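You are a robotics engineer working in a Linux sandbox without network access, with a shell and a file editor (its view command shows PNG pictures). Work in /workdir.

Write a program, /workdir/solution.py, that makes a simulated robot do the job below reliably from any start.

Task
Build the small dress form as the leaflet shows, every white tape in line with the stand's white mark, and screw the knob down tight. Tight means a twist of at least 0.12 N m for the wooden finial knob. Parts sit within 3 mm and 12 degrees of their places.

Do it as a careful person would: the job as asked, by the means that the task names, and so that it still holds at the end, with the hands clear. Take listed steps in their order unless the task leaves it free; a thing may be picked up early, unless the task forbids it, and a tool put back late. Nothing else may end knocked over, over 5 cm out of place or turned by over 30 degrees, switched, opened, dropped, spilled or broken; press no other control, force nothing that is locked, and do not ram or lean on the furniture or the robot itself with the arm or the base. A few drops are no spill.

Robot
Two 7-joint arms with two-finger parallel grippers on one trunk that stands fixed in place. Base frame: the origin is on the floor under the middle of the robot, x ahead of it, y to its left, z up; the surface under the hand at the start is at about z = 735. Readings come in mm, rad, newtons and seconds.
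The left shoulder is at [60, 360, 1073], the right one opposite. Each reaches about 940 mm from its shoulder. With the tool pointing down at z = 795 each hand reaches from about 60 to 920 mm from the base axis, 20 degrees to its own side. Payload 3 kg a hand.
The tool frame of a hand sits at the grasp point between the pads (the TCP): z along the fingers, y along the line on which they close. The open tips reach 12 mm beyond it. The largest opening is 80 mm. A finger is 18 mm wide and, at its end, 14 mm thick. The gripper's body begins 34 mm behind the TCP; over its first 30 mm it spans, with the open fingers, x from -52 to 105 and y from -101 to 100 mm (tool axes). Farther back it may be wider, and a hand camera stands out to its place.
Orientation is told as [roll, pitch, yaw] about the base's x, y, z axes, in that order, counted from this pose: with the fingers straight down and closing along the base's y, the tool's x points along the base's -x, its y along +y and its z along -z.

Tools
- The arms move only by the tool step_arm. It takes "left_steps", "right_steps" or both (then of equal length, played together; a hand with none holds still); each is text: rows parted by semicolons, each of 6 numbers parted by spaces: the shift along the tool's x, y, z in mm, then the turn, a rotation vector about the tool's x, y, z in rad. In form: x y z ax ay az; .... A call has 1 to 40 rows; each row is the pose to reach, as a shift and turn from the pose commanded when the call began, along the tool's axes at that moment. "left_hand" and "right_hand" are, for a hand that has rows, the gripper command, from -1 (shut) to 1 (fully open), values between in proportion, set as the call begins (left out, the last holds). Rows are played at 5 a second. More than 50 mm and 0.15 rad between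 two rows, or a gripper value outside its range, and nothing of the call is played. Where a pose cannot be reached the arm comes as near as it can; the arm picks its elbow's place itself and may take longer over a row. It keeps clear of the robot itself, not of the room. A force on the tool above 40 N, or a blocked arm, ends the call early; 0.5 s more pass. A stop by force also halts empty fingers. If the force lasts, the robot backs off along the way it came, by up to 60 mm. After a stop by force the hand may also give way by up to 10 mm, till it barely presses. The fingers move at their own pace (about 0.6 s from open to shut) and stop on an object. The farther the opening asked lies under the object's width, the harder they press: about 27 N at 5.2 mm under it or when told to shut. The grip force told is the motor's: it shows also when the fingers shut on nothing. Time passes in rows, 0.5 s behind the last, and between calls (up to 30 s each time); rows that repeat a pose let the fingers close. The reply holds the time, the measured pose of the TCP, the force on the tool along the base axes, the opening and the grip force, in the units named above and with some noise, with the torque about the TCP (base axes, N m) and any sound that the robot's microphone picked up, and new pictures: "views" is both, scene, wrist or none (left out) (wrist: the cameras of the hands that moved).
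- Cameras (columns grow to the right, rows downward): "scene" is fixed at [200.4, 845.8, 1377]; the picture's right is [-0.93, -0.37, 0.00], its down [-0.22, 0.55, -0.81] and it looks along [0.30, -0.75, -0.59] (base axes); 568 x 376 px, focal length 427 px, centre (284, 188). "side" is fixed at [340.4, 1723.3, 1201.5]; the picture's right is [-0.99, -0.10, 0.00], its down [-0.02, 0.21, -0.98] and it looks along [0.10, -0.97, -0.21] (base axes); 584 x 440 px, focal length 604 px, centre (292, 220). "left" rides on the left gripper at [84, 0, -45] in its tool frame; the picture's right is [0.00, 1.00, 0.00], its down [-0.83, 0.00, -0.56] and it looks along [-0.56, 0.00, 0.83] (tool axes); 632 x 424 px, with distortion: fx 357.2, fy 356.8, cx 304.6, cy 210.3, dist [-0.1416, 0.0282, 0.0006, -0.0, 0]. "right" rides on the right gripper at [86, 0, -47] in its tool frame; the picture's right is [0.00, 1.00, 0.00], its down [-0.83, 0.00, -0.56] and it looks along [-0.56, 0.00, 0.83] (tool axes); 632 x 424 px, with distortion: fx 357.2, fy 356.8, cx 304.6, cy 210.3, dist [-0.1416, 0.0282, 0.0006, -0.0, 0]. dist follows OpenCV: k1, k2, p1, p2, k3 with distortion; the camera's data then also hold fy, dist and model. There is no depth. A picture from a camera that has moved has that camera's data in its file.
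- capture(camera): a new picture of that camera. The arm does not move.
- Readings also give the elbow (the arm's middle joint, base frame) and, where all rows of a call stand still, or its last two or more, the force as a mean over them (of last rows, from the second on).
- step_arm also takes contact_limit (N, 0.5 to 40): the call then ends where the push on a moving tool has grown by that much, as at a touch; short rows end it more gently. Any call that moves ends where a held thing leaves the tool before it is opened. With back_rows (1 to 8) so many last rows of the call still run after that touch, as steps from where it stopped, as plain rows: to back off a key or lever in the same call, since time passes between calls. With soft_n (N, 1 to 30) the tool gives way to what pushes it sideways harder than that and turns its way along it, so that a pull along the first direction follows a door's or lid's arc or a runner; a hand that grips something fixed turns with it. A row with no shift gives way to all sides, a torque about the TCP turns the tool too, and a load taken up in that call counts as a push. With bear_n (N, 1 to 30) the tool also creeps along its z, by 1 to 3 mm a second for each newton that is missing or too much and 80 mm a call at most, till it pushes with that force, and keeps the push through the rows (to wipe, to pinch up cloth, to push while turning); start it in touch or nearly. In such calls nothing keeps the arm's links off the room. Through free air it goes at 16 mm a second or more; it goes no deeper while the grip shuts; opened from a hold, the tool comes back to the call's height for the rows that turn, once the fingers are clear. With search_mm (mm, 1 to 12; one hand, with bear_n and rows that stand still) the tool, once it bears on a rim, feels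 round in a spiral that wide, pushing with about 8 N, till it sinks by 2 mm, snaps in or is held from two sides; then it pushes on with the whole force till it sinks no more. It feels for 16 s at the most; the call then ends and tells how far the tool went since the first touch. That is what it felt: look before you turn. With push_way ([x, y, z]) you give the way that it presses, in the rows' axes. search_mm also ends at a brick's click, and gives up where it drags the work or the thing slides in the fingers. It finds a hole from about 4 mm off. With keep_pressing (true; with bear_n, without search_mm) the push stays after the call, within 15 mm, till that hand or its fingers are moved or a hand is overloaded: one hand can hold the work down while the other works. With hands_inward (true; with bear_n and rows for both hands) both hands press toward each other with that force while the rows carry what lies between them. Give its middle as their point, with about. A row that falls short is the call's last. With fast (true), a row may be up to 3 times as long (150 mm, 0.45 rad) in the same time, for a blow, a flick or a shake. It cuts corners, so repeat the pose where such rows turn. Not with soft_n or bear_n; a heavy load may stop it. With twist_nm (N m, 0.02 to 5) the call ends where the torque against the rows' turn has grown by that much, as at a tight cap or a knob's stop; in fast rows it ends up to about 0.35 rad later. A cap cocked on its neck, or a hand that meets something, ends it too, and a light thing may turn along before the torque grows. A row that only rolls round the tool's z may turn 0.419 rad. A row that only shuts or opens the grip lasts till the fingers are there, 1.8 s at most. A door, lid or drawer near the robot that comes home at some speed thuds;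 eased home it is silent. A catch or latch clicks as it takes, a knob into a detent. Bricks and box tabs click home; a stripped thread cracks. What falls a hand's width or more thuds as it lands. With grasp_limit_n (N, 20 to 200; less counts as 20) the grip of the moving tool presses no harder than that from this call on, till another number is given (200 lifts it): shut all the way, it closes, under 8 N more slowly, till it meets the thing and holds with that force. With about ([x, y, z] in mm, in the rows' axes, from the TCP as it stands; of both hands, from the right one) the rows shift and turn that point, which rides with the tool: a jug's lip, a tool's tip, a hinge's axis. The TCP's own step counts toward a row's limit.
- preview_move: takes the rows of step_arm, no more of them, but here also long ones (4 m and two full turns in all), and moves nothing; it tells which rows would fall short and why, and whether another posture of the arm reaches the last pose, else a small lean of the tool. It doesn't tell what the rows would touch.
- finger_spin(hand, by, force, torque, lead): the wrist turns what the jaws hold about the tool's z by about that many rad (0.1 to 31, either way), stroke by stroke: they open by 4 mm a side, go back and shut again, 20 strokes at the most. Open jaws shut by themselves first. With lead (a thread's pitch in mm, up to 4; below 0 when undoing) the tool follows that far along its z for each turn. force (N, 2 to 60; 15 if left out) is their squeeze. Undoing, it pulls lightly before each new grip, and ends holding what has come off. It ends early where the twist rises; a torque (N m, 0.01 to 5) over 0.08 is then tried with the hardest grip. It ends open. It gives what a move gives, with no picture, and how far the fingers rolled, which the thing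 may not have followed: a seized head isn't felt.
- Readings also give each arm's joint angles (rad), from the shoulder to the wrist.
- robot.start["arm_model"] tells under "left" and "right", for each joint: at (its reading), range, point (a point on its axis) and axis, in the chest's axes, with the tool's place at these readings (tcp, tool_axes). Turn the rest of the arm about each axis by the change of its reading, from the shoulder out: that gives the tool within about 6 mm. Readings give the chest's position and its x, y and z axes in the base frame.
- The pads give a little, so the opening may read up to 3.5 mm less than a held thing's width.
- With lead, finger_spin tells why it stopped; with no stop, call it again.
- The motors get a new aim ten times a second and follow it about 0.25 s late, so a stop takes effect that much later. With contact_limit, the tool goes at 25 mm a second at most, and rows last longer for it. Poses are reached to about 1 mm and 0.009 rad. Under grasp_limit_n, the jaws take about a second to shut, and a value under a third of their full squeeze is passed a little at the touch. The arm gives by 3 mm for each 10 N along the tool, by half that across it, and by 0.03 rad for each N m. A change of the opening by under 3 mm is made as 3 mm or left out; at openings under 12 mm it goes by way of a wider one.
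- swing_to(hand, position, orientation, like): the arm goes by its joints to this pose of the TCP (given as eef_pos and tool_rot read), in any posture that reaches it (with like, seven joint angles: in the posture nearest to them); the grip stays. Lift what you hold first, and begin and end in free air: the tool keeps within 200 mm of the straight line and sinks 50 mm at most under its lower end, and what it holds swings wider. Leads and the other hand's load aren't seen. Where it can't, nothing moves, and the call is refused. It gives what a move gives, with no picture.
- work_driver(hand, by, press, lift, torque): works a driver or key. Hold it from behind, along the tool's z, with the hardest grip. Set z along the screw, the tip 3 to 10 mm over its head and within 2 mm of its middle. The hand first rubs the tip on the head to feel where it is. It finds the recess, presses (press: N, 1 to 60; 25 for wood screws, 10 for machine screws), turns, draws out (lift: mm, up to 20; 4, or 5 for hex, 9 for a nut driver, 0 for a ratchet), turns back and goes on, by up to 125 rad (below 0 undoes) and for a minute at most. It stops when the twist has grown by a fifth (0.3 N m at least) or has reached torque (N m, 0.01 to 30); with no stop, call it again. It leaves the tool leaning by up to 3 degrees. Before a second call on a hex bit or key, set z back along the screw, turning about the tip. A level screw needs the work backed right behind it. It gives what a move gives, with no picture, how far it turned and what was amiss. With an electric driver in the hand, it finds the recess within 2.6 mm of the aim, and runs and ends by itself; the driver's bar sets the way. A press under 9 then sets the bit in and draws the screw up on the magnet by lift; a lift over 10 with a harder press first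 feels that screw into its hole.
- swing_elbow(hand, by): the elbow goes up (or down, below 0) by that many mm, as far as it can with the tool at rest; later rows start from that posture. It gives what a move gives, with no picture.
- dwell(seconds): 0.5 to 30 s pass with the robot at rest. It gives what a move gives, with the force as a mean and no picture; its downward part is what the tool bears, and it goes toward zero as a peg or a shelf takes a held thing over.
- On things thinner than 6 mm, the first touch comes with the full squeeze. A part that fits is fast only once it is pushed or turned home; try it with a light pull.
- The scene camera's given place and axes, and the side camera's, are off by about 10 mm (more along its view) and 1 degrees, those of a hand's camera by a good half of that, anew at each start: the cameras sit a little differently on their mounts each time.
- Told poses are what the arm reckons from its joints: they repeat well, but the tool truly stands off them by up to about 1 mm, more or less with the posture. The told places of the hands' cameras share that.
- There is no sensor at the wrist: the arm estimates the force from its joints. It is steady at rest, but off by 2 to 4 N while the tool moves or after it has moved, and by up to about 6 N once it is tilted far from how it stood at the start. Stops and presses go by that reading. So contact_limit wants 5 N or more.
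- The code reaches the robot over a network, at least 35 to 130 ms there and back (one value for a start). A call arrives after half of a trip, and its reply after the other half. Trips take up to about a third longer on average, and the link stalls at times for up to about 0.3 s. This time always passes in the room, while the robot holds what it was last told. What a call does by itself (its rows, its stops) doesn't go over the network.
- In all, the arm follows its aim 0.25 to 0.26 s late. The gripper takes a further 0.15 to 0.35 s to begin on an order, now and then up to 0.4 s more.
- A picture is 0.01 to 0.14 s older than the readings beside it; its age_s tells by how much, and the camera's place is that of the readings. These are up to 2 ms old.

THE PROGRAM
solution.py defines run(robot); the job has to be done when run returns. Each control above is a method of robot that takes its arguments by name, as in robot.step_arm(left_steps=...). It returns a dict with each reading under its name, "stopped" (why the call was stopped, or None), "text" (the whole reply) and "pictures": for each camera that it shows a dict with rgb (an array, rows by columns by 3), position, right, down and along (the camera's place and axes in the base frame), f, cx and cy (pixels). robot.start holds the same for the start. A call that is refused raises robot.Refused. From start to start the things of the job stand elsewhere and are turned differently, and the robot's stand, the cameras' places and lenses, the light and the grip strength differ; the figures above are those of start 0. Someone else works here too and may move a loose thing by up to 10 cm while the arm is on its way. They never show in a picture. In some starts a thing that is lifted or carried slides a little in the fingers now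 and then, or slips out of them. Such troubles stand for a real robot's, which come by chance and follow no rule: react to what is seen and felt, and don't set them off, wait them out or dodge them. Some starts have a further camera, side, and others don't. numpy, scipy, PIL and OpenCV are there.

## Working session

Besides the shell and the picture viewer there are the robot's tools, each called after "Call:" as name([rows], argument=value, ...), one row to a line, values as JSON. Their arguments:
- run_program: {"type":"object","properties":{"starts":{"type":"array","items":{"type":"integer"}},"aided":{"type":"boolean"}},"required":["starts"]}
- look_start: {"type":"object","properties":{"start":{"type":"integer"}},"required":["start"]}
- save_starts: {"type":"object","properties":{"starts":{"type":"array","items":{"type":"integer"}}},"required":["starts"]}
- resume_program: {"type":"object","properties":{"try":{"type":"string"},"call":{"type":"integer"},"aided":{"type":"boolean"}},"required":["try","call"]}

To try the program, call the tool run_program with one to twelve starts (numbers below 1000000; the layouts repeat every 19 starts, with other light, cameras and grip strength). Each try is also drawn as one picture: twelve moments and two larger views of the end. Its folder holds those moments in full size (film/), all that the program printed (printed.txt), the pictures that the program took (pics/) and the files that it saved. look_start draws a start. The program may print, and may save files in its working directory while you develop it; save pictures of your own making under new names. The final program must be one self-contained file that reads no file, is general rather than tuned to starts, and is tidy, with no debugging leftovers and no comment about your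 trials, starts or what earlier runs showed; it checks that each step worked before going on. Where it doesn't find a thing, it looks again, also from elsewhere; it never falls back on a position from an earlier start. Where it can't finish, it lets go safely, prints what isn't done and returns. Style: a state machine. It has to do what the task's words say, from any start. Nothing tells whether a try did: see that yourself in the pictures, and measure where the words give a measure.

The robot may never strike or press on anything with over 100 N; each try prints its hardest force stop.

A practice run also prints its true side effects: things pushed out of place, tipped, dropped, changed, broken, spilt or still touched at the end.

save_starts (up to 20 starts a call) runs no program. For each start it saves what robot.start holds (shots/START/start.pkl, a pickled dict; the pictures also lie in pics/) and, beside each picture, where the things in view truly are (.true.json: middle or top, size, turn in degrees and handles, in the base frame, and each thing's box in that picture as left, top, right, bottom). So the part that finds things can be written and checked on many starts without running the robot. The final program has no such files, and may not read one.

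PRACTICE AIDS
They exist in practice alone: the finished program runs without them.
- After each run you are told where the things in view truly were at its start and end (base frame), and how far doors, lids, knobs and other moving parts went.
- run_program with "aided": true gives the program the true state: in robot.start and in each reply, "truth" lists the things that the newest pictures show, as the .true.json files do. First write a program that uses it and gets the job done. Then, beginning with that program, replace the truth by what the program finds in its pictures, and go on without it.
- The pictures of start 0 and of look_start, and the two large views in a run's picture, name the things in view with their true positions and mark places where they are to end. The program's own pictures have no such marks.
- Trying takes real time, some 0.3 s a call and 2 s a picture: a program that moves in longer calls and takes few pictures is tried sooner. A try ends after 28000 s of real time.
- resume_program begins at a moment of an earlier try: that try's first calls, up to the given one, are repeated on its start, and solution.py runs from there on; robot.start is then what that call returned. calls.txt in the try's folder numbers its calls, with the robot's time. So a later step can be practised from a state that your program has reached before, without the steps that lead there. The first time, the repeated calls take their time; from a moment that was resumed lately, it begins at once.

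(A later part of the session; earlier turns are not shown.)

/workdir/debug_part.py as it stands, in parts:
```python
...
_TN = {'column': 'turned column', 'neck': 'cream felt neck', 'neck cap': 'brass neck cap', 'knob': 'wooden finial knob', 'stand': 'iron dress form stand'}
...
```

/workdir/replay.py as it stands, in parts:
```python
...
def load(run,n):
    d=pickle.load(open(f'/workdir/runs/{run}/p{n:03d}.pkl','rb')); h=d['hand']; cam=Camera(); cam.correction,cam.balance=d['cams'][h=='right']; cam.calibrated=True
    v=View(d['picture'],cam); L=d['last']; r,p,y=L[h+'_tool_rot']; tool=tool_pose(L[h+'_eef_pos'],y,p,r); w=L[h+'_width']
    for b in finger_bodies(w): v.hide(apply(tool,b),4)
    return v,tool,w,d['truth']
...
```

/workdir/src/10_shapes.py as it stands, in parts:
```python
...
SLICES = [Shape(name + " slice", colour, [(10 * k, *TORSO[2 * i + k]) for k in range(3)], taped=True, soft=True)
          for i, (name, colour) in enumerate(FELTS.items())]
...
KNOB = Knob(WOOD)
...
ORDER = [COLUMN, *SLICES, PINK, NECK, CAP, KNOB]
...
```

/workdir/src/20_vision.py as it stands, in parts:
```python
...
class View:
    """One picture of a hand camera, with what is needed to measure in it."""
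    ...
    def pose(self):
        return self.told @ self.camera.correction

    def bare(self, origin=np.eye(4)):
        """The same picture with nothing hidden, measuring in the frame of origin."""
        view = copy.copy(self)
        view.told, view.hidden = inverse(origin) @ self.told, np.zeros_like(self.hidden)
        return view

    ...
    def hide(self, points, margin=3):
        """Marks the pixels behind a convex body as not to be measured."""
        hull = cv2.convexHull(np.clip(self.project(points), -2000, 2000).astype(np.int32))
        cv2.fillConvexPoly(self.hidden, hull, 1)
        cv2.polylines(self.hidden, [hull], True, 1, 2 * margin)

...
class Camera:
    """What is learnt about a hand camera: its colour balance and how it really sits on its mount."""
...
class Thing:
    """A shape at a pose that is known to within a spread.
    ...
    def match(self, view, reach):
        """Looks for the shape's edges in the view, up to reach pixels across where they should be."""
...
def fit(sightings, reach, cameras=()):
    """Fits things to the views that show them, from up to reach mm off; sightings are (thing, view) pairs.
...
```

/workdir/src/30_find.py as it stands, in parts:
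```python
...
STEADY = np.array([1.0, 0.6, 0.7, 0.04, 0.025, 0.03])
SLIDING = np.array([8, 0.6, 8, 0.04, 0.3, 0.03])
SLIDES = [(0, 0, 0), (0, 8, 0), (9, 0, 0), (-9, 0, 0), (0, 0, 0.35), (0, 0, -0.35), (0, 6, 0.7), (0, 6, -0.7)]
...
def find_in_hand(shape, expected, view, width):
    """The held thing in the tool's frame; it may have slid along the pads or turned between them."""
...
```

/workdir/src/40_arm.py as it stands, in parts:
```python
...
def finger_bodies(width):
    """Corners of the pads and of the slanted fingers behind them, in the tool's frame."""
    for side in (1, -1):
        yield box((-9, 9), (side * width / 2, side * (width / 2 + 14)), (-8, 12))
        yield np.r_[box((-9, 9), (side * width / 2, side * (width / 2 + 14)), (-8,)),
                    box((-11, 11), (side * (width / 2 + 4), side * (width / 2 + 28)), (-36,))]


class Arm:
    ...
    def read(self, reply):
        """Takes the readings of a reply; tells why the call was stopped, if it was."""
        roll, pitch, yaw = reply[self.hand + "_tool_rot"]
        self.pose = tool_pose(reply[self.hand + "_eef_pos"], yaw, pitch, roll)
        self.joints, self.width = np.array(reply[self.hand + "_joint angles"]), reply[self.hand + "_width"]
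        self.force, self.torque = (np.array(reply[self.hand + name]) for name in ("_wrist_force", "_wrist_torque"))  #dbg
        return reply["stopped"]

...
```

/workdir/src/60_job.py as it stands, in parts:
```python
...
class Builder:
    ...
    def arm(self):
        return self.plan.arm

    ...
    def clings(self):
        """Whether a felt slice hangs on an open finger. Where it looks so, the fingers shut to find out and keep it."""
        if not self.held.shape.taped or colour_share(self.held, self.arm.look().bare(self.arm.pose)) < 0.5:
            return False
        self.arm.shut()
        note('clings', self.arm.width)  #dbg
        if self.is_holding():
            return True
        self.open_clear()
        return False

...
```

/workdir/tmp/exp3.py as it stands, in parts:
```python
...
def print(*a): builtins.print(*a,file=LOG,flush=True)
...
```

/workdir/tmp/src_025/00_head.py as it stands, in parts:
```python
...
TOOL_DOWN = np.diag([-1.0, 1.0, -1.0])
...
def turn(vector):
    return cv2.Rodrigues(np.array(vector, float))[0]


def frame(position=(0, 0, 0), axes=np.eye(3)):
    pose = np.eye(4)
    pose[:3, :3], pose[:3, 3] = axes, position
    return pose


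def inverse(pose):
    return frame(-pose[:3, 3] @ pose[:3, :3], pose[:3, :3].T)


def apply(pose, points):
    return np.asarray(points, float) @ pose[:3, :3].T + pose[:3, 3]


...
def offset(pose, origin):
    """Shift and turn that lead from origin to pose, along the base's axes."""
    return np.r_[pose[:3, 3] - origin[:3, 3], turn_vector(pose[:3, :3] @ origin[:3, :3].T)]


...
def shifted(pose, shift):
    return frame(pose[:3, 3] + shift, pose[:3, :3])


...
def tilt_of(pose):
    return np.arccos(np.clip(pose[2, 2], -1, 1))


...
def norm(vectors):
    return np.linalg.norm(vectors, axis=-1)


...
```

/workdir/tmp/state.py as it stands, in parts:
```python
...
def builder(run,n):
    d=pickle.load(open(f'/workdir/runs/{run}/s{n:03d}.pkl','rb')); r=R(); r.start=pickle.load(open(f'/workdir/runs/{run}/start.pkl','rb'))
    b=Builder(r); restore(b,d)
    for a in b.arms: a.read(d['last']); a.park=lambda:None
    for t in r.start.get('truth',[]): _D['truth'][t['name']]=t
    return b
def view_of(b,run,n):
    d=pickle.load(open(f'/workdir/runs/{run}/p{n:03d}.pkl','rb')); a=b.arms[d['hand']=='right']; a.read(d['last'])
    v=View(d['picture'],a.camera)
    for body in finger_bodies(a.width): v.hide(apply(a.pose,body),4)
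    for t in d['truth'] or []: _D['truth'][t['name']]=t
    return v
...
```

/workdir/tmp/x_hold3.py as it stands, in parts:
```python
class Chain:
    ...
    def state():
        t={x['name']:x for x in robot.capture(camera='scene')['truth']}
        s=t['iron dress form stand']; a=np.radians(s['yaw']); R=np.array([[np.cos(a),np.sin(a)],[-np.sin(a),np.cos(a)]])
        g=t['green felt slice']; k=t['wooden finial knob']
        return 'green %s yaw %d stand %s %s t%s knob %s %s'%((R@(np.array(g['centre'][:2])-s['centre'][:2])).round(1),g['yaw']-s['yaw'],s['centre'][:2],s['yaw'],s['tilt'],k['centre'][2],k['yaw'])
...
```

View /workdir/tmp/v.png

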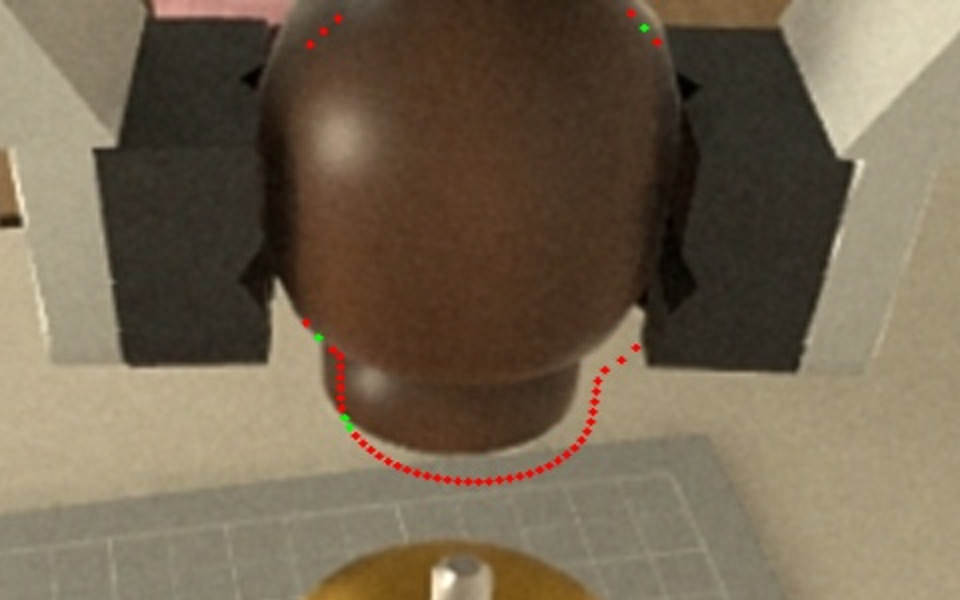

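```bash
cd /workdir/tmp; cat > mk_heldknob.py <<'E'
import state
from state import *
import re
cases=[]
for run in sorted(os.listdir('/workdir/runs')):
    if not re.match(r'0(3[0-9]|4[0-9]|5[0-9])_',run) or not os.path.exists(f'/workdir/runs/{run}/log.txt'): continue
    last=None;cnt=0
    for l in open(f'/workdir/runs/{run}/log.txt'):
        w=l.split()
        if len(w)==4 and w[3]=='ALIGN' and last is None: cand=int(w[0])
        elif len(w)>4 and w[3] in('held','still') and w[4]=='knob':
            last=last or cand
            try:
                b=builder(run,last); v=view_of(b,run,int(w[0]))
            except Exception as e: print(run,e); continue
            t=state._D['truth'].get('wooden finial knob')
            if not t or tilt_of(b.held.pose@frame(axes=TOOL_DOWN))>0.3: continue
            d=pickle.load(open(f'/workdir/runs/{run}/p{int(w[0]):03d}.pkl','rb'))
            cases.append(dict(run=run,n=int(w[0]),kind=w[3],pic=d['picture'],cam=(b.arm.camera.correction,b.arm.camera.balance),tool=b.arm.pose,width=b.arm.width,exp=b.held.pose,true=apply(inverse(b.arm.pose),np.array(t['centre'],float))))
pickle.dump(cases,open('/workdir/tmp/heldknob.pkl','wb')); print(len(cases))
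E
export OMP_NUM_THREADS=1 OPENBLAS_NUM_THREADS=1; time timeout 500 python mk_heldknob.py
cat > t_hk.py <<'E'
import state,time
from state import *
_f=state._f
cases=pickle.load(open('/workdir/tmp/heldknob.pkl','rb'))
def mk(c,dy=0):
    cam=Camera(); cam.correction,cam.balance=c['cam']; cam.calibrated=True
    return View(c['pic'],cam).bare(c['tool']@frame((0,dy,0)))
if __name__=='__main__':
  for c in cases:
    v=mk(c); t0=time.time()
    best=None
    for dx,dy,dz in itertools.product((-2,0,2),(-1,1),(-1.5,1.5)):
        for body in finger_bodies(c['width']): v.hide(body,4)
        t=Thing(KNOB,shifted(c['exp'],[dx,dy-apply(c['exp'],KNOB.middle)[1],dz]),np.array([3,2,3,.04,.04,.03])); fit([(t,v)],4)
        t=Thing(KNOB,t.pose,np.array([3,2,3,.04,.04,.03])); fit([(t,v)],2)
        if not best or t.support>best.support: best=t
    c['ref']=best.pose; c['s']=best.support
    print(c['run'],c['n'],c['kind'],'s%.2f'%best.support,'mid',_f(best.middle),'vs exp',_f(offset(best.pose,c['exp'])),'vs true',_f(best.middle-c['true']),'exp vs true',_f(apply(c['exp'],KNOB.middle)-c['true']))
  pickle.dump(cases,open('/workdir/tmp/heldknob.pkl','wb'))
E
time timeout 500 python t_hk.py > o.txt; awk '$3=="held"' o.txt | cut -c1-170
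```

```text
045_start130 [Errno 2] No such file or directory: '/workdir/runs/045_start130/start.pkl'
045_start130 [Errno 2] No such file or directory: '/workdir/runs/045_start130/start.pkl'
115
030_start20 365 held s0.92 mid [0.1 0.2 2.9] vs exp [-0.3 0.0 -0.6 -0.1 -0.2 0.0] vs true [-0.2 -0.2 -0.3] exp vs true [0.0 -0.2 0.3]
030_start22 303 held s0.90 mid [-1.2 0.3 3.5] vs exp [-0.1 0.2 -0.2 0.4 -0.3 0.0] vs true [0.2 0.3 0.2] exp vs true [0.3 0.0 0.3]
030_start24 318 held s0.98 mid [-0.4 0.4 3.3] vs exp [0.2 0.5 -0.3 0.3 -0.6 0.0] vs true [0.1 -0.2 -0.8] exp vs true [-0.2 -0.8 -0.5]
030_start28 350 held s0.87 mid [1.7 -0.4 1.4] vs exp [1.1 -0.2 -1.0 0.5 -0.7 -0.0] vs true [0.3 -1.4 -1.3] exp vs true [-1.0 -1.4 -0.3]
030_start29 298 held s0.96 mid [0.9 0.1 2.9] vs exp [0.1 0.6 0.0 -0.0 -0.4 -0.0] vs true [0.2 -0.3 -0.5] exp vs true [0.1 -0.9 -0.5]
030_start31 258 held s0.97 mid [2.2 0.3 2.9] vs exp [2.1 0.4 -0.5 -0.6 -0.8 -0.0] vs true [-0.4 -0.4 -0.3] exp vs true [-2.7 -0.6 0.2]
030_start33 408 held s0.95 mid [1.3 0.6 1.8] vs exp [0.8 0.3 -1.0 -0.2 -0.8 -0.0] vs true [1.4 1.3 -0.5] exp vs true [0.4 1.1 0.5]
031_start19 257 held s0.95 mid [0.4 0.5 2.6] vs exp [0.6 0.7 -0.8 -0.1 -0.8 -0.0] vs true [0.3 -0.1 -0.1] exp vs true [-0.5 -0.8 0.7]
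031_start21 296 held s0.97 mid [1.3 0.3 3.0] vs exp [1.0 -0.2 -0.7 0.1 -0.9 -0.0] vs true [1.3 -0.2 -1.2] exp vs true [0.0 -0.0 -0.5]
031_start25 292 held s0.97 mid [0.3 0.0 3.1] vs exp [0.6 -0.5 -0.2 0.2 -0.7 -0.0] vs true [0.8 1.1 -0.6] exp vs true [0.0 1.6 -0.4]
031_start27 275 held s0.91 mid [0.8 0.1 2.0] vs exp [-0.1 0.8 -0.6 0.2 -0.8 -0.0] vs true [-0.4 0.1 0.1] exp vs true [-0.5 -0.7 0.6]
031_start30 312 held s0.92 mid [0.7 0.3 2.7] vs exp [0.7 0.2 -0.9 -0.2 -1.0 -0.1] vs true [0.5 -0.1 -0.6] exp vs true [-0.6 -0.3 0.3]
031_start32 278 held s0.96 mid [1.4 -0.1 3.7] vs exp [0.7 0.1 -0.1 -0.1 -0.6 -0.0] vs true [0.7 -0.3 -0.8] exp vs true [-0.1 -0.4 -0.7]
031_start36 277 held s0.83 mid [0.7 0.2 4.8] vs exp [1.3 -0.0 -0.0 -0.1 -0.2 -0.0] vs true [0.2 0.3 0.2] exp vs true [-1.1 0.3 0.3]
031_start43 292 held s0.96 mid [-0.2 -0.2 3.0] vs exp [-0.3 -1.1 -1.0 0.3 -0.4 -0.0] vs true [-0.5 0.5 0.4] exp vs true [-0.3 1.6 1.3]
034_start100 304 held s0.99 mid [-0.4 0.5 2.7] vs exp [0.5 0.3 -0.7 0.1 -0.9 -0.0] vs true [-0.5 0.2 -0.6] exp vs true [-1.3 -0.1 0.1]
034_start1001 301 held s0.94 mid [-0.2 0.1 1.3] vs exp [-0.8 -0.1 -1.2 -0.0 -0.5 0.1] vs true [0.4 -0.0 -0.6] exp vs true [1.0 0.1 0.6]
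034_start101 322 held s0.98 mid [0.1 0.2 2.7] vs exp [-0.1 -0.2 -1.3 0.6 -0.5 0.0] vs true [0.0 0.4 -0.5] exp vs true [0.0 0.4 0.8]
034_start102 345 held s0.93 mid [0.7 -0.3 4.5] vs exp [0.2 -0.7 1.2 0.0 -0.7 -0.0] vs true [-0.2 -0.7 -1.0] exp vs true [-0.6 0.0 -2.2]
034_start103 284 held s0.98 mid [1.0 0.0 3.0] vs exp [0.5 0.3 0.0 0.0 -0.7 -0.0] vs true [1.6 0.1 -0.5] exp vs true [0.9 -0.2 -0.5]
034_start104 339 held s0.91 mid [-0.0 0.5 2.1] vs exp [-0.1 0.6 -0.9 -0.3 -1.0 -0.0] vs true [-0.2 0.9 -1.4] exp vs true [-0.5 0.3 -0.5]
034_start105 285 held s0.82 mid [1.3 0.5 2.4] vs exp [0.9 1.7 -1.5 -0.9 -0.7 -0.1] vs true [0.4 0.2 -0.5] exp vs true [-0.7 -1.3 1.0]
034_start106 282 held s0.94 mid [0.3 1.2 3.7] vs exp [0.2 2.2 -0.7 -0.0 -0.8 -0.0] vs true [-0.3 0.8 -0.7] exp vs true [-0.8 -1.3 0.0]
037_start115 309 held s0.92 mid [-0.3 0.2 3.3] vs exp [-0.8 0.2 0.1 0.2 -1.5 -0.1] vs true [0.3 0.1 -0.5] exp vs true [0.6 -0.2 -0.6]
037_start116 366 held s0.94 mid [-0.1 1.0 1.7] vs exp [-0.1 0.9 -1.5 -0.4 -0.4 -0.0] vs true [-0.1 0.9 -1.4] exp vs true [-0.1 0.2 0.2]
037_start117 286 held s0.96 mid [0.4 0.4 3.6] vs exp [-0.6 0.2 -0.0 0.2 -1.0 -0.0] vs true [-0.5 0.8 0.1] exp vs true [-0.2 0.6 0.1]
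037_start118 286 held s0.86 mid [1.1 0.2 4.1] vs exp [0.3 -0.0 -0.3 -0.1 -0.5 -0.0] vs true [-0.2 -0.3 0.4] exp vs true [-0.6 -0.2 0.7]
037_start119 355 held s0.97 mid [1.1 0.6 3.2] vs exp [0.4 0.1 -0.1 -0.1 -0.4 0.0] vs true [0.1 0.7 -0.6] exp vs true [-0.4 0.6 -0.5]
037_start120 292 held s0.99 mid [1.4 -0.1 3.4] vs exp [0.5 -0.3 -0.7 -0.0 -1.0 -0.0] vs true [1.9 -0.6 -1.8] exp vs true [1.2 -0.2 -1.1]
037_start121 262 held s0.98 mid [1.0 0.5 2.3] vs exp [0.3 0.3 -0.6 0.5 -0.1 -0.0] vs true [0.3 0.5 -1.3] exp vs true [0.0 0.1 -0.7]
037_start122 275 held s0.84 mid [0.5 -1.3 3.4] vs exp [0.1 -0.5 -0.3 0.5 -0.7 -0.1] vs true [0.4 -0.7 -1.0] exp vs true [0.2 -0.4 -0.7]
039_start123 625 held s0.98 mid [0.7 0.8 2.1] vs exp [0.4 0.4 -1.0 0.0 -0.7 -0.0] vs true [1.5 0.5 -0.4] exp vs true [0.9 0.1 0.6]
041_start126 283 held s0.96 mid [0.2 0.3 3.6] vs exp [0.0 0.1 0.2 -0.1 -0.9 -0.1] vs true [-0.9 0.3 -0.1] exp vs true [-1.2 0.2 -0.3]
041_start127 303 held s0.96 mid [0.7 0.0 2.4] vs exp [0.8 0.7 -0.8 -1.0 -0.8 -0.0] vs true [-0.0 0.1 -0.2] exp vs true [-1.1 -0.3 0.6]
041_start128 321 held s0.95 mid [0.7 0.1 3.2] vs exp [0.6 0.5 -0.2 -0.6 -0.7 -0.0] vs true [0.2 -0.1 0.1] exp vs true [-0.6 -0.4 0.3]
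041_start129 318 held s0.99 mid [0.8 0.5 2.7] vs exp [0.4 0.0 -0.7 0.1 -0.8 0.0] vs true [0.6 1.3 -0.1] exp vs true [-0.1 1.3 0.7]
041_start131 278 held s0.85 mid [-0.1 0.0 2.8] vs exp [-0.6 -0.3 -0.8 -0.5 0.2 -0.0] vs true [0.7 0.4 -0.8] exp vs true [1.4 0.9 -0.0]
041_start132 307 held s0.96 mid [1.6 -0.1 2.0] vs exp [1.2 0.1 -1.6 -0.2 -0.7 -0.0] vs true [1.0 -0.3 -0.8] exp vs true [-0.4 -0.3 0.8]
041_start133 292 held s0.96 mid [-1.5 -0.2 3.7] vs exp [-1.6 -0.6 1.0 -0.3 -0.4 -0.0] vs true [-0.4 0.1 0.8] exp vs true [1.2 0.8 -0.2]
046_start134 364 held s0.98 mid [0.0 -0.4 2.3] vs exp [-0.2 -0.6 -0.8 0.2 -0.7 0.0] vs true [0.5 -0.0 -0.9] exp vs true [0.4 0.5 -0.1]
046_start135 337 held s0.85 mid [1.9 -0.4 2.1] vs exp [0.9 -0.5 -1.1 0.8 -0.8 -0.0] vs true [1.4 -0.3 -1.5] exp vs true [0.2 -0.0 -0.4]
046_start136 276 held s0.92 mid [-0.7 0.1 2.3] vs exp [-0.0 -0.5 -1.0 0.0 -0.2 0.0] vs true [0.1 1.3 -0.8] exp vs true [0.1 1.8 0.3]
046_start136 278 held s0.90 mid [-0.4 0.1 2.1] vs exp [0.3 -0.6 -1.3 0.0 -0.2 -0.0] vs true [0.9 0.8 -0.4] exp vs true [0.6 1.4 0.9]
046_start137 278 held s0.92 mid [1.7 1.6 2.7] vs exp [0.5 1.1 -0.3 -0.2 -0.7 -0.0] vs true [0.5 1.7 -1.0] exp vs true [-0.2 0.7 -0.7]
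046_start138 317 held s0.98 mid [0.0 0.2 2.6] vs exp [-0.0 0.2 -0.8 0.6 -0.7 -0.0] vs true [0.8 0.3 -0.3] exp vs true [0.6 -0.0 0.4]
046_start139 334 held s0.95 mid [-0.2 0.3 2.0] vs exp [0.3 0.6 -0.8 0.3 -0.8 -0.0] vs true [-0.5 0.1 -0.2] exp vs true [-1.1 -0.6 0.6]
046_start140 276 held s0.91 mid [1.0 -0.5 2.5] vs exp [0.1 -0.7 -0.3 0.1 -0.7 -0.0] vs true [-0.2 -0.3 -0.4] exp vs true [-0.5 0.4 -0.2]
046_start141 327 held s0.80 mid [-0.2 -0.9 2.6] vs exp [-0.3 -1.3 0.0 0.1 -0.6 -0.0] vs true [-0.5 -1.3 -0.4] exp vs true [-0.3 -0.1 -0.4]
055_start142 362 held s0.94 mid [0.1 0.0 2.6] vs exp [-0.2 0.7 -1.2 0.1 -0.6 -0.0] vs true [-0.2 -0.1 -0.7] exp vs true [-0.2 -0.9 0.5]
055_start143 358 held s0.92 mid [-0.2 1.2 0.8] vs exp [-0.3 2.1 -2.3 -0.5 -0.6 -0.0] vs true [0.4 0.7 -1.5] exp vs true [0.6 -1.2 0.8]
055_start143 360 held s0.90 mid [-1.2 1.2 1.7] vs exp [-1.3 2.0 -1.4 -0.7 -0.6 -0.1] vs true [-1.2 0.6 -1.2] exp vs true [-0.0 -1.2 0.2]
055_start143 367 held s0.94 mid [-0.3 1.6 0.6] vs exp [-0.4 2.5 -2.5 -0.8 -0.4 -0.0] vs true [0.1 0.7 -2.0] exp vs true [0.3 -1.5 0.5]
055_start143 369 held s0.92 mid [-0.2 1.1 1.2] vs exp [-0.3 1.9 -1.9 -0.6 -0.8 -0.0] vs true [0.2 0.9 -1.5] exp vs true [0.3 -0.8 0.3]
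055_start144 305 held s0.97 mid [1.6 -0.5 2.1] vs exp [0.9 -0.5 -0.7 0.3 -0.7 -0.0] vs true [0.9 -1.0 -1.0] exp vs true [-0.2 -0.6 -0.3]
055_start145 273 held s0.98 mid [0.9 -0.0 3.0] vs exp [-0.1 0.3 -0.6 -0.2 -0.5 -0.0] vs true [0.4 0.1 -0.4] exp vs true [0.5 -0.2 0.2]
055_start146 295 held s0.88 mid [-1.3 0.8 4.2] vs exp [-1.4 0.4 -0.5 0.4 -0.8 -0.0] vs true [0.3 0.8 -0.5] exp vs true [1.5 0.2 0.0]
055_start147 337 held s0.90 mid [-0.5 0.6 3.1] vs exp [-1.0 1.6 -0.9 -1.9 -0.8 -0.0] vs true [-1.5 0.8 -0.7] exp vs true [-0.8 -0.3 0.2]
055_start148 300 held s0.97 mid [-0.1 1.0 3.9] vs exp [-0.2 1.8 0.2 0.3 -0.8 -0.0] vs true [-0.5 2.0 0.2] exp vs true [-0.5 0.0 -0.0]
055_start149 341 held s0.97 mid [1.1 -0.0 2.3] vs exp [0.5 -0.3 -0.1 -0.2 -0.8 -0.0] vs true [1.6 0.1 -0.1] exp vs true [0.8 0.4 0.0]
real	0m1.718s
user	0m0.625s
sys	0m0.275s

real	0m46.277s
user	0m44.843s
sys	0m0.270s
```

```bash
cd /workdir/tmp; cat > t_hk2.py <<'E'
from t_hk import *
import t_hk
rng=np.random.default_rng(0)
def fih(expected,view,width,spread,reach,centre=True):
    thing=Thing(KNOB,shifted(expected,[0,-apply(expected,KNOB.middle)[1]*centre,0]),spread)
    for body in finger_bodies(width): view.hide(body,4)
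    fit([(thing,view)],reach); return thing
def find(expected,view,width,steady,sliding,good,gain,mid=None,polish=False):
    best=fih(expected,view,width,steady,3)
    if mid is not None and best.support<good:
        t=fih(expected,view,width,mid,4); best=t if t.support>best.support+gain else best
    for along,down,pitch in SLIDES:
        if best.support<good:
            t=fih(frame((along,0,down),turn([0,pitch,0]))@expected,view,width,sliding,6)
            if polish: t=fih(t.pose,view,width,sliding,3,False)
            best=t if t.support>best.support+gain else best
    return best
A=np.array
V={'now':(STEADY,SLIDING,.75,.08),
   'y1.2':(A([1,1.2,.7,.04,.025,.03]),A([8,1.2,8,.04,.3,.03]),.75,.08),
   'wide':(A([1.2,1.2,1.2,.04,.025,.03]),A([8,1.2,8,.04,.3,.03]),.75,.08),
   'mid':(STEADY,A([8,1.2,8,.04,.3,.03]),.8,.08,A([2,1.5,2,.04,.04,.03])),
   'midpol':(STEADY,A([8,1.2,8,.04,.3,.03]),.8,.08,A([2,1.5,2,.04,.04,.03]),True),
   'wide1.5':(A([1.5,1.5,1.5,.04,.025,.03]),A([8,1.5,8,.04,.3,.03]),.8,.08),
   }
held=[c for c in cases if c['kind']=='held']
tests=[]
for c in held:
    tests.append(('none',c,0,np.zeros(3),0))
    for k in range(2): tests.append(('small',c,rng.normal(0,.9),rng.normal(0,[1.2,0,1.2]),0))
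    tests.append(('slide',c,rng.normal(0,.6),A([rng.normal(0,2),0,-rng.uniform(2,7)]),rng.normal(0,.08)))
for name in sys.argv[1:]:
    res={}; t0=time.time()
    for kind,c,dy,d,p in tests:
        v=mk(c,dy); exp=frame(d,turn([0,p,0]))@c['exp']
        t=find(exp,v,c['width'],*V[name])
        ref=frame((0,-dy,0))@c['ref']; e=t.pose[:3,3]-ref[:3,3]
        true=frame((0,0,0))[:3,3]+c['true']; e2=t.middle-true
        res.setdefault(kind,[]).append([norm(e[:2]),abs(e[2]),t.support,abs(e2[0]),abs(e2[2])])
    for kind,r in res.items():
        r=A(r); print(name,kind,len(r),'xy med %.2f p90 %.2f max %.1f n>2: %d | z p90 %.2f max %.1f | s min %.2f | vs true x rms %.2f z rms %.2f'%(np.median(r[:,0]),np.percentile(r[:,0],90),r[:,0].max(),(r[:,0]>2).sum(),np.percentile(r[:,1],90),r[:,1].max(),r[:,2].min(),np.sqrt((r[:,3]**2).mean()),np.sqrt((r[:,4]**2).mean())),'%.0fs'%(time.time()-t0),flush=True)
E
export OMP_NUM_THREADS=1 OPENBLAS_NUM_THREADS=1; (timeout 500 python t_hk2.py now y1.2 wide > o1.txt 2>&1 &  timeout 500 python t_hk2.py mid midpol wide1.5 > o2.txt 2>&1; wait); cat o1.txt o2.txt
```

```text
now none 59 xy med 0.36 p90 1.21 max 7.3 n>2: 4 | z p90 1.11 max 5.7 | s min 0.62 | vs true x rms 1.32 z rms 0.77 13s
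now small 118 xy med 0.61 p90 6.70 max 12.1 n>2: 24 | z p90 4.71 max 9.5 | s min 0.30 | vs true x rms 3.10 z rms 2.23 13s
now slide 59 xy med 0.39 p90 2.94 max 9.4 n>2: 9 | z p90 2.70 max 7.4 | s min 0.37 | vs true x rms 2.34 z rms 1.86 13s
y1.2 none 59 xy med 0.36 p90 0.93 max 1.6 n>2: 0 | z p90 0.93 max 1.4 | s min 0.76 | vs true x rms 0.75 z rms 0.52 9s
y1.2 small 118 xy med 0.47 p90 1.52 max 5.2 n>2: 5 | z p90 1.28 max 4.3 | s min 0.64 | vs true x rms 1.28 z rms 1.00 9s
y1.2 slide 59 xy med 0.22 p90 1.87 max 4.8 n>2: 4 | z p90 2.03 max 4.2 | s min 0.43 | vs true x rms 1.75 z rms 1.58 9s
wide none 59 xy med 0.33 p90 0.81 max 1.4 n>2: 0 | z p90 0.78 max 1.2 | s min 0.79 | vs true x rms 0.66 z rms 0.57 8s
wide small 118 xy med 0.48 p90 1.45 max 5.2 n>2: 4 | z p90 1.29 max 4.3 | s min 0.64 | vs true x rms 1.18 z rms 0.93 8s
wide slide 59 xy med 0.30 p90 2.86 max 4.3 n>2: 9 | z p90 2.44 max 3.7 | s min 0.43 | vs true x rms 1.87 z rms 1.80 8s
mid none 59 xy med 0.36 p90 0.92 max 1.4 n>2: 0 | z p90 0.82 max 1.3 | s min 0.78 | vs true x rms 0.72 z rms 0.55 11s
mid small 118 xy med 0.52 p90 1.49 max 2.3 n>2: 2 | z p90 1.29 max 2.2 | s min 0.76 | vs true x rms 1.05 z rms 0.88 11s
mid slide 59 xy med 0.54 p90 2.73 max 4.8 n>2: 11 | z p90 2.31 max 4.2 | s min 0.43 | vs true x rms 1.97 z rms 1.81 11s
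midpol none 59 xy med 0.36 p90 0.92 max 1.4 n>2: 0 | z p90 0.82 max 1.3 | s min 0.78 | vs true x rms 0.72 z rms 0.55 12s
midpol small 118 xy med 0.52 p90 1.49 max 2.3 n>2: 2 | z p90 1.29 max 2.2 | s min 0.76 | vs true x rms 1.05 z rms 0.88 12s
midpol slide 59 xy med 0.36 p90 2.83 max 6.2 n>2: 11 | z p90 2.25 max 4.5 | s min 0.70 | vs true x rms 1.90 z rms 1.77 12s
wide1.5 none 59 xy med 0.27 p90 0.76 max 1.3 n>2: 0 | z p90 0.75 max 1.1 | s min 0.79 | vs true x rms 0.64 z rms 0.58 8s
wide1.5 small 118 xy med 0.41 p90 1.34 max 2.2 n>2: 1 | z p90 1.20 max 2.0 | s min 0.76 | vs true x rms 1.01 z rms 0.84 8s
wide1.5 slide 59 xy med 0.34 p90 2.78 max 4.3 n>2: 10 | z p90 2.26 max 3.6 | s min 0.79 | vs true x rms 1.76 z rms 1.73 8s
```

```bash
cd /workdir; cat runs/0[345]*/log.txt | grep -a " held " | python -c "
import sys,re
n=0
for l in sys.stdin:
    m=re.search(r'held (.*?) \[.*s(\d\.\d\d) ERR \[(.*?)\] (\S*) T(\d+) slid \[(.*?)\]',l)
    if not m: continue
    n+=1
    s=[float(x) for x in m.group(6).split()]; e=[float(x) for x in m.group(3).split()]
    if abs(s[0])>2 or abs(s[2])>2 or abs(s[4])>3 or max(map(abs,e))>2.5 or float(m.group(2))<.6: print(m.group(1),'s',m.group(2),'ERR',e,'T',m.group(5),'slid',s)
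print(n)
"
```

```text
teal slice s 0.78 ERR [-2.5, 0.1, 3.8] T 1 slid [3.8, 0.4, 2.2, -0.3, 8.7, -0.4]
teal slice s 0.78 ERR [-2.3, -0.9, 4.1] T 7 slid [-0.2, -0.1, -0.2, -0.3, -0.0, -0.3]
green slice s 0.85 ERR [0.4, -0.0, -0.4] T 2 slid [-1.9, 0.5, 5.1, 0.7, -1.5, 0.4]
red slice s 0.74 ERR [-2.7, -0.9, 1.7] T 5 slid [2.1, 0.6, 0.9, 2.3, 1.2, 2.0]
pink slice s 0.82 ERR [-1.9, -3.7, 1.1] T 2 slid [3.7, -0.4, -1.9, 1.3, 5.0, -0.8]
pink slice s 0.83 ERR [-1.1, -4.0, 1.1] T 5 slid [-0.2, -0.3, -0.1, -0.0, 0.2, -0.6]
green slice s 0.85 ERR [0.5, -1.0, 1.0] T 3 slid [-1.4, -0.3, -1.7, 0.9, -3.2, 0.8]
blue slice s 0.91 ERR [1.1, 1.0, 0.2] T 1 slid [-0.4, 1.2, 3.2, 0.1, 0.7, 0.7]
yellow slice s 0.76 ERR [-1.1, 0.6, 0.3] T 0 slid [-2.3, 0.2, 0.6, 1.5, -3.9, 1.2]
red slice s 0.61 ERR [-0.0, 1.9, 2.4] T 8 slid [2.9, 0.7, 4.3, 1.5, 1.5, 1.4]
neck s 0.59 ERR [0.4, 0.8, 0.3] T 0 slid [-0.1, 0.2, -0.2, 0.6, 0.4, 0.1]
teal slice s 0.94 ERR [0.4, -0.4, -0.6] T 0 slid [-1.1, 0.3, 0.1, -0.2, 5.7, 0.4]
yellow slice s 0.66 ERR [1.5, 0.2, -1.7] T 2 slid [-1.4, 0.6, 2.1, 1.6, 0.0, -0.0]
neck s 0.48 ERR [-0.2, 0.7, 0.9] T 5 slid [0.6, 0.8, 0.5, -0.7, -0.5, -0.0]
blue slice s 0.92 ERR [-0.7, 0.1, -0.0] T 1 slid [0.8, -0.3, 6.0, 0.3, 0.6, -0.3]
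green slice s 0.83 ERR [1.4, 1.5, 0.3] T 1 slid [-2.4, -0.7, -0.7, 1.4, -3.9, -0.6]
neck s 0.52 ERR [-0.2, 0.1, 1.1] T 9 slid [0.1, -0.7, -0.1, -2.2, -0.2, -0.0]
pink slice s 0.84 ERR [-2.0, -0.7, 2.2] T 2 slid [2.8, 0.5, -3.0, 1.6, 2.8, -0.1]
blue slice s 0.93 ERR [0.0, 0.8, 0.5] T 1 slid [0.3, 0.1, 4.7, 0.4, 1.1, 0.3]
blue slice s 0.96 ERR [-0.3, -0.2, 0.5] T 1 slid [-0.6, 0.3, 3.5, 0.3, 0.2, -0.6]
red slice s 0.79 ERR [1.1, -1.1, -0.0] T 1 slid [1.8, 0.1, 0.1, 1.7, 3.7, 1.0]
pink slice s 0.83 ERR [-0.6, -2.8, 4.2] T 2 slid [2.5, -0.8, -3.3, 1.9, 2.1, -0.9]
neck cap s 0.84 ERR [-0.0, -0.6, 1.7] T 0 slid [1.8, 0.5, -2.3, -0.0, -3.4, 0.0]
yellow slice s 0.73 ERR [-2.0, -0.5, 0.1] T 1 slid [-3.4, 0.7, 1.0, 2.0, -2.4, 0.6]
yellow slice s 0.78 ERR [0.1, -0.8, -0.6] T 2 slid [-1.3, 1.0, 2.1, -1.2, -0.0, 0.2]
red slice s 0.81 ERR [-0.5, -1.6, 1.4] T 2 slid [2.5, 0.8, 0.1, 1.9, 0.6, 0.9]
blue slice s 0.94 ERR [0.7, 0.5, 0.3] T 2 slid [0.3, 0.8, 4.5, -0.5, 0.5, -0.2]
yellow slice s 0.94 ERR [0.4, -0.4, 0.6] T 2 slid [-8.5, 0.3, 1.4, -0.4, 0.5, 1.2]
green slice s 0.68 ERR [-0.6, 1.9, -1.3] T 6 slid [-0.5, -0.0, -0.4, -0.5, 4.5, 0.3]
green slice s 0.71 ERR [-0.8, 2.6, -1.0] T 6 slid [-0.2, 0.1, -0.4, -0.4, -0.6, 0.3]
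pink slice s 0.98 ERR [-1.3, 1.3, 0.4] T 2 slid [-2.1, 0.7, -1.3, 0.9, -0.3, -0.5]
neck s 0.97 ERR [-0.0, 3.4, 0.3] T 0 slid [-0.6, 0.7, -0.5, 0.8, 0.4, 0.2]
blue slice s 0.96 ERR [-0.2, -0.3, 0.5] T 1 slid [0.3, -0.1, 4.9, 0.9, 0.9, -0.5]
pink slice s 0.51 ERR [0.3, 0.2, 1.1] T 3 slid [0.6, -1.1, 0.0, 0.3, -0.3, 1.9]
teal slice s 0.96 ERR [0.5, -1.8, 2.4] T 0 slid [0.5, -0.9, -3.4, 0.5, -4.4, 0.6]
green slice s 0.78 ERR [-0.5, -2.1, -2.3] T 2 slid [-2.4, -0.2, 1.3, 0.0, 0.3, 0.2]
yellow slice s 0.88 ERR [-1.4, -0.5, -0.3] T 1 slid [-2.1, 0.2, 1.1, -0.5, 0.3, 0.6]
neck s 0.84 ERR [-0.1, -0.1, -0.0] T 2 slid [1.1, 0.4, -2.5, 1.6, 1.4, 0.1]
column s 0.53 ERR [-0.4, 0.9, -0.8] T 0 slid [-1.1, 1.0, 0.5, 1.3, 1.0, 0.0]
pink slice s 0.79 ERR [-1.8, 0.6, 1.2] T 1 slid [-0.6, -0.6, -1.2, 2.3, -3.6, 0.7]
pink slice s 0.58 ERR [-1.3, -0.1, 0.4] T 4 slid [0.0, -0.9, -0.0, 2.5, 0.0, 1.4]
neck s 0.58 ERR [0.1, 0.6, -0.3] T 2 slid [-0.5, 0.7, -0.6, -0.6, 0.5, 0.2]
blue slice s 0.97 ERR [0.1, 0.4, 1.0] T 1 slid [-0.4, -0.2, 3.3, -0.2, -0.3, 0.0]
neck cap s 0.83 ERR [1.1, 0.9, 0.9] T 1 slid [0.7, 0.4, -1.5, -1.6, -3.1, -0.0]
teal slice s 0.91 ERR [-1.1, -0.1, 0.9] T 1 slid [-3.0, 0.1, -1.0, 0.4, -0.9, -1.3]
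pink slice s 0.83 ERR [-0.6, 0.6, 2.2] T 5 slid [2.0, 0.3, 2.6, 1.0, 0.1, 1.6]
knob s 0.77 ERR [0.2, 2.7, -1.5] T 1 slid [-4.3, 1.2, 0.6, 0.6, -3.7, 0.0]
knob s 0.74 ERR [0.1, 3.3, -1.2] T 4 slid [-0.0, -0.0, 0.1, 0.7, -0.2, -0.0]
knob s 0.66 ERR [1.5, 7.4, -5.5] T 4 slid [-5.1, -0.5, 3.7, 0.5, -0.3, 0.0]
knob s 0.60 ERR [0.9, 6.9, -5.7] T 5 slid [0.5, -0.4, 0.3, 0.3, -0.2, 0.0]
yellow slice s 0.81 ERR [1.1, 1.6, -1.4] T 2 slid [-2.1, 0.4, 2.3, 1.9, 0.6, -0.8]
neck s 0.91 ERR [-0.8, 1.6, 0.9] T 1 slid [-1.0, 0.8, 2.9, 0.7, 0.9, 0.1]
723
```

```bash
cd /workdir/tmp; python - <<'E'
s=open('t_hk2.py').read()
s=s.replace("   }\n","""   'a':(A([1.0,1.5,1.5,.04,.025,.03]),A([8,1.5,8,.04,.3,.03]),.8,.08),
   'b':(A([1.0,1.5,2.5,.04,.025,.03]),A([8,1.5,8,.04,.3,.03]),.8,.08),
   'c':(A([1.0,1.5,1.5,.04,.025,.03]),A([4,1.5,8,.04,.3,.03]),.75,.08),
   'd':(A([1.2,1.5,1.5,.04,.025,.03]),A([8,1.5,8,.04,.3,.03]),.75,.08),
   'e':(A([1.0,1.5,1.0,.04,.025,.03]),A([8,1.5,8,.04,.3,.03]),.8,.08),
   'f':(A([1.0,2.5,1.5,.04,.025,.03]),A([8,2.5,8,.04,.3,.03]),.8,.08),
   }
""").replace("A([rng.normal(0,2),0,-rng.uniform(2,7)]),rng.normal(0,.08)","A([rng.normal(0,.7),0,-rng.uniform(1.5,7)]),rng.normal(0,.03)").replace("rng.normal(0,[1.2,0,1.2])","rng.normal(0,[.8,0,1.0])")
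open('t_hk2.py','w').write(s)
E
export OMP_NUM_THREADS=1 OPENBLAS_NUM_THREADS=1; (timeout 500 python t_hk2.py now wide1.5 a b > o1.txt 2>&1 &  timeout 500 python t_hk2.py c d e f > o2.txt 2>&1; wait); cat o1.txt o2.txt
```

```text
now none 59 xy med 0.36 p90 1.21 max 7.3 n>2: 4 | z p90 1.11 max 5.7 | s min 0.62 | vs true x rms 1.32 z rms 0.77 14s
now small 118 xy med 0.54 p90 5.87 max 12.1 n>2: 21 | z p90 3.75 max 9.5 | s min 0.21 | vs true x rms 2.99 z rms 2.15 14s
now slide 59 xy med 0.42 p90 2.45 max 7.0 n>2: 7 | z p90 2.50 max 6.0 | s min 0.33 | vs true x rms 2.14 z rms 1.63 14s
wide1.5 none 59 xy med 0.27 p90 0.76 max 1.3 n>2: 0 | z p90 0.75 max 1.1 | s min 0.79 | vs true x rms 0.64 z rms 0.58 8s
wide1.5 small 118 xy med 0.30 p90 1.13 max 1.7 n>2: 0 | z p90 1.05 max 2.0 | s min 0.76 | vs true x rms 0.89 z rms 0.75 8s
wide1.5 slide 59 xy med 0.40 p90 1.94 max 2.9 n>2: 6 | z p90 1.79 max 2.6 | s min 0.77 | vs true x rms 1.51 z rms 1.50 8s
a none 59 xy med 0.28 p90 0.71 max 2.4 n>2: 1 | z p90 0.74 max 2.6 | s min 0.80 | vs true x rms 0.81 z rms 0.77 8s
a small 118 xy med 0.39 p90 1.03 max 2.1 n>2: 1 | z p90 0.96 max 1.9 | s min 0.76 | vs true x rms 0.87 z rms 0.81 8s
a slide 59 xy med 0.36 p90 1.46 max 5.2 n>2: 4 | z p90 1.41 max 5.2 | s min 0.79 | vs true x rms 1.60 z rms 1.49 8s
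b none 59 xy med 0.27 p90 0.75 max 1.4 n>2: 0 | z p90 0.71 max 1.1 | s min 0.78 | vs true x rms 0.60 z rms 0.74 8s
b small 118 xy med 0.39 p90 1.13 max 2.4 n>2: 3 | z p90 1.01 max 2.2 | s min 0.76 | vs true x rms 0.88 z rms 0.90 8s
b slide 59 xy med 0.32 p90 1.20 max 2.8 n>2: 1 | z p90 1.23 max 2.1 | s min 0.80 | vs true x rms 1.24 z rms 1.14 8s
c none 59 xy med 0.28 p90 0.69 max 1.4 n>2: 0 | z p90 0.69 max 1.1 | s min 0.80 | vs true x rms 0.61 z rms 0.65 7s
c small 118 xy med 0.40 p90 1.03 max 2.1 n>2: 1 | z p90 0.99 max 1.9 | s min 0.76 | vs true x rms 0.87 z rms 0.82 7s
c slide 59 xy med 0.36 p90 1.51 max 3.1 n>2: 4 | z p90 1.41 max 2.3 | s min 0.75 | vs true x rms 1.26 z rms 1.33 7s
d none 59 xy med 0.28 p90 0.66 max 1.4 n>2: 0 | z p90 0.68 max 1.1 | s min 0.79 | vs true x rms 0.62 z rms 0.61 7s
d small 118 xy med 0.36 p90 1.04 max 1.8 n>2: 0 | z p90 1.00 max 1.9 | s min 0.76 | vs true x rms 0.88 z rms 0.79 7s
d slide 59 xy med 0.41 p90 1.86 max 3.3 n>2: 6 | z p90 1.67 max 2.4 | s min 0.75 | vs true x rms 1.43 z rms 1.44 7s
e none 59 xy med 0.37 p90 0.82 max 1.4 n>2: 0 | z p90 0.78 max 1.2 | s min 0.77 | vs true x rms 0.67 z rms 0.57 8s
e small 118 xy med 0.40 p90 1.16 max 3.2 n>2: 1 | z p90 1.14 max 2.3 | s min 0.76 | vs true x rms 0.94 z rms 0.80 8s
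e slide 59 xy med 0.22 p90 1.11 max 5.2 n>2: 3 | z p90 1.17 max 5.2 | s min 0.77 | vs true x rms 1.63 z rms 1.47 8s
f none 59 xy med 0.29 p90 0.72 max 2.4 n>2: 1 | z p90 0.75 max 2.6 | s min 0.80 | vs true x rms 0.81 z rms 0.78 8s
f small 118 xy med 0.39 p90 1.02 max 2.1 n>2: 1 | z p90 1.01 max 1.9 | s min 0.76 | vs true x rms 0.90 z rms 0.83 8s
f slide 59 xy med 0.36 p90 1.39 max 2.3 n>2: 2 | z p90 1.25 max 2.2 | s min 0.79 | vs true x rms 1.33 z rms 1.36 8s
```

```bash
cd /workdir/tmp; cat > mk_held.py <<'E'
import state
from state import *
import re
cases=[]
for run in sorted(os.listdir('/workdir/runs')):
    if not re.match(r'0(3[0-9]|4[0-9]|5[0-9])_',run) or not os.path.exists(f'/workdir/runs/{run}/start.pkl'): continue
    last=None; prev=None
    for l in open(f'/workdir/runs/{run}/log.txt'):
        w=l.split()
        if len(w)==4 and w[3].isupper():
            last=int(w[0]) if w[3]=='ALIGN' and prev=='GRASP' else None
            prev=w[3]
        elif len(w)>4 and w[3]=='held' and last:
            b=builder(run,last); v=view_of(b,run,int(w[0])); last=None
            n=b.held.shape.name
            t=state._D['truth'].get(state._TN.get(n,n.replace(' slice',' felt slice')))
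            if not t or 'ERR' not in l: continue
            d=pickle.load(open(f'/workdir/runs/{run}/p{int(w[0]):03d}.pkl','rb'))
            cases.append(dict(run=run,n=int(w[0]),name=n,pic=d['picture'],cam=(b.arm.camera.correction,b.arm.camera.balance),tool=b.arm.pose,width=b.arm.width,exp=b.held.pose,true=apply(inverse(b.arm.pose),np.array(t['centre'],float))))
pickle.dump(cases,open('/workdir/tmp/held.pkl','wb')); print(len(cases))
E
cat > t_h3.py <<'E'
import state,time
from state import *
cases=pickle.load(open('/workdir/tmp/held.pkl','rb'))
SH={s.name:s for s in ORDER}
def mk(c,dy=0):
    cam=Camera(); cam.correction,cam.balance=c['cam']; cam.calibrated=True
    return View(c['pic'],cam).bare(c['tool']@frame((0,dy,0)))
A=np.array
V={'now':([1,.6,.7],[8,.6,8]),'y':([1,1.5,.7],[8,1.5,8]),'yz':([1,1.5,1.5],[8,1.5,8]),'yz2':([1,1.5,2],[5,1.5,8]),'yz1':([1,1.2,1.2],[5,1.2,8]),'yz3':([1.2,1.5,2.5],[5,1.5,8])}
for name in sys.argv[1:]:
    state.STEADY[:3],state.SLIDING[:3]=V[name]
    rng=np.random.default_rng(0); res={}; t0=time.time()
    for c in cases:
        for kind,dy,d in (('none',0,np.zeros(3)),('small',rng.normal(0,.8),rng.normal(0,[.8,0,1])))+((('slide',rng.normal(0,.5),A([rng.normal(0,.7),0,-rng.uniform(2,7)])),) if c['n']%2 else ()):
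            sh=SH[c['name']]
            t=find_in_hand(sh,shifted(c['exp'],d),mk(c,dy),c['width'])
            e=t.middle-c['true']+[0,dy,0]
            res.setdefault((kind,'slice' if sh in SLICES else sh.name),[]).append([*e,t.support])
    for k in sorted(res):
        r=A(res[k]); r[:,:3]-=np.median(r[:,:3],0); h=norm(r[:,:2])
        print('%-5s %-10s %-4s n%3d x %.2f y %.2f z %.2f  >2.2:%2d >3.2:%2d max %.1f s %.2f low %d'%(*k,name,len(r),*r[:,:3].std(0),(h>2.2).sum(),(h>3.2).sum(),h.max(),r[:,3].mean(),(r[:,3]<.46).sum()),flush=True)
E
export OMP_NUM_THREADS=1 OPENBLAS_NUM_THREADS=1; timeout 300 python mk_held.py; (timeout 500 python t_h3.py now y yz > o1.txt 2>&1 &  timeout 500 python t_h3.py yz2 yz1 yz3 > o2.txt 2>&1; wait); cat o1.txt o2.txt | sort -s -k1,2 | awk '{print}' | cut -c1-120
```

```text
664
```

```bash
cd /workdir/tmp; ls -la o1.txt o2.txt held.pkl; export OMP_NUM_THREADS=1 OPENBLAS_NUM_THREADS=1; free -m; timeout 100 python -X faulthandler t_h3.py now; echo rc $?
```

```text
-rw-r--r-- 1 agent agent 534618676 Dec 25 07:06 held.pkl
-rw-r--r-- 1 agent agent         0 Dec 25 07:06 o1.txt
-rw-r--r-- 1 agent agent         0 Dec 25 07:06 o2.txt
               total        used        free      shared  buff/cache   available
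Mem:            3984         301        3755          13         103        3683
Swap:              0           0           0
none  column     now  n 55 x 0.71 y 0.64 z 0.55  >2.2: 0 >3.2: 0 max 2.1 s 0.86 low 0
none  knob       now  n 55 x 0.74 y 0.66 z 0.54  >2.2: 1 >3.2: 0 max 2.5 s 0.90 low 0
none  neck       now  n 55 x 0.90 y 0.60 z 0.53  >2.2: 1 >3.2: 0 max 3.1 s 0.81 low 0
none  neck cap   now  n 54 x 0.71 y 0.64 z 0.46  >2.2: 1 >3.2: 0 max 2.5 s 0.82 low 0
none  pink slice now  n 55 x 1.01 y 0.83 z 0.90  >2.2: 2 >3.2: 1 max 4.0 s 0.89 low 0
none  slice      now  n390 x 0.77 y 0.59 z 0.62  >2.2: 3 >3.2: 0 max 3.1 s 0.88 low 0
slide column     now  n 25 x 1.35 y 0.69 z 1.15  >2.2: 5 >3.2: 1 max 4.3 s 0.87 low 0
slide knob       now  n 25 x 1.71 y 0.53 z 1.57  >2.2: 4 >3.2: 1 max 6.4 s 0.91 low 0
slide neck       now  n 24 x 1.08 y 0.72 z 0.82  >2.2: 2 >3.2: 0 max 2.5 s 0.80 low 0
slide neck cap   now  n 25 x 0.65 y 0.69 z 0.47  >2.2: 0 >3.2: 0 max 2.0 s 0.86 low 0
slide pink slice now  n 28 x 1.23 y 0.77 z 1.25  >2.2: 1 >3.2: 1 max 3.9 s 0.87 low 0
slide slice      now  n199 x 0.89 y 0.57 z 0.76  >2.2: 4 >3.2: 1 max 3.2 s 0.88 low 1
small column     now  n 55 x 0.91 y 0.63 z 0.91  >2.2: 4 >3.2: 0 max 2.5 s 0.80 low 1
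small knob       now  n 55 x 1.48 y 0.68 z 1.12  >2.2: 3 >3.2: 3 max 7.4 s 0.90 low 0
small neck       now  n 55 x 1.48 y 0.73 z 1.32  >2.2: 4 >3.2: 1 max 8.8 s 0.76 low 3
small neck cap   now  n 54 x 0.92 y 0.67 z 0.77  >2.2: 3 >3.2: 1 max 3.4 s 0.81 low 1
small pink slice now  n 55 x 1.06 y 0.85 z 1.02  >2.2: 4 >3.2: 1 max 4.0 s 0.87 low 1
small slice      now  n390 x 0.91 y 0.62 z 0.83  >2.2:12 >3.2: 2 max 4.1 s 0.85 low 2
rc 0
```

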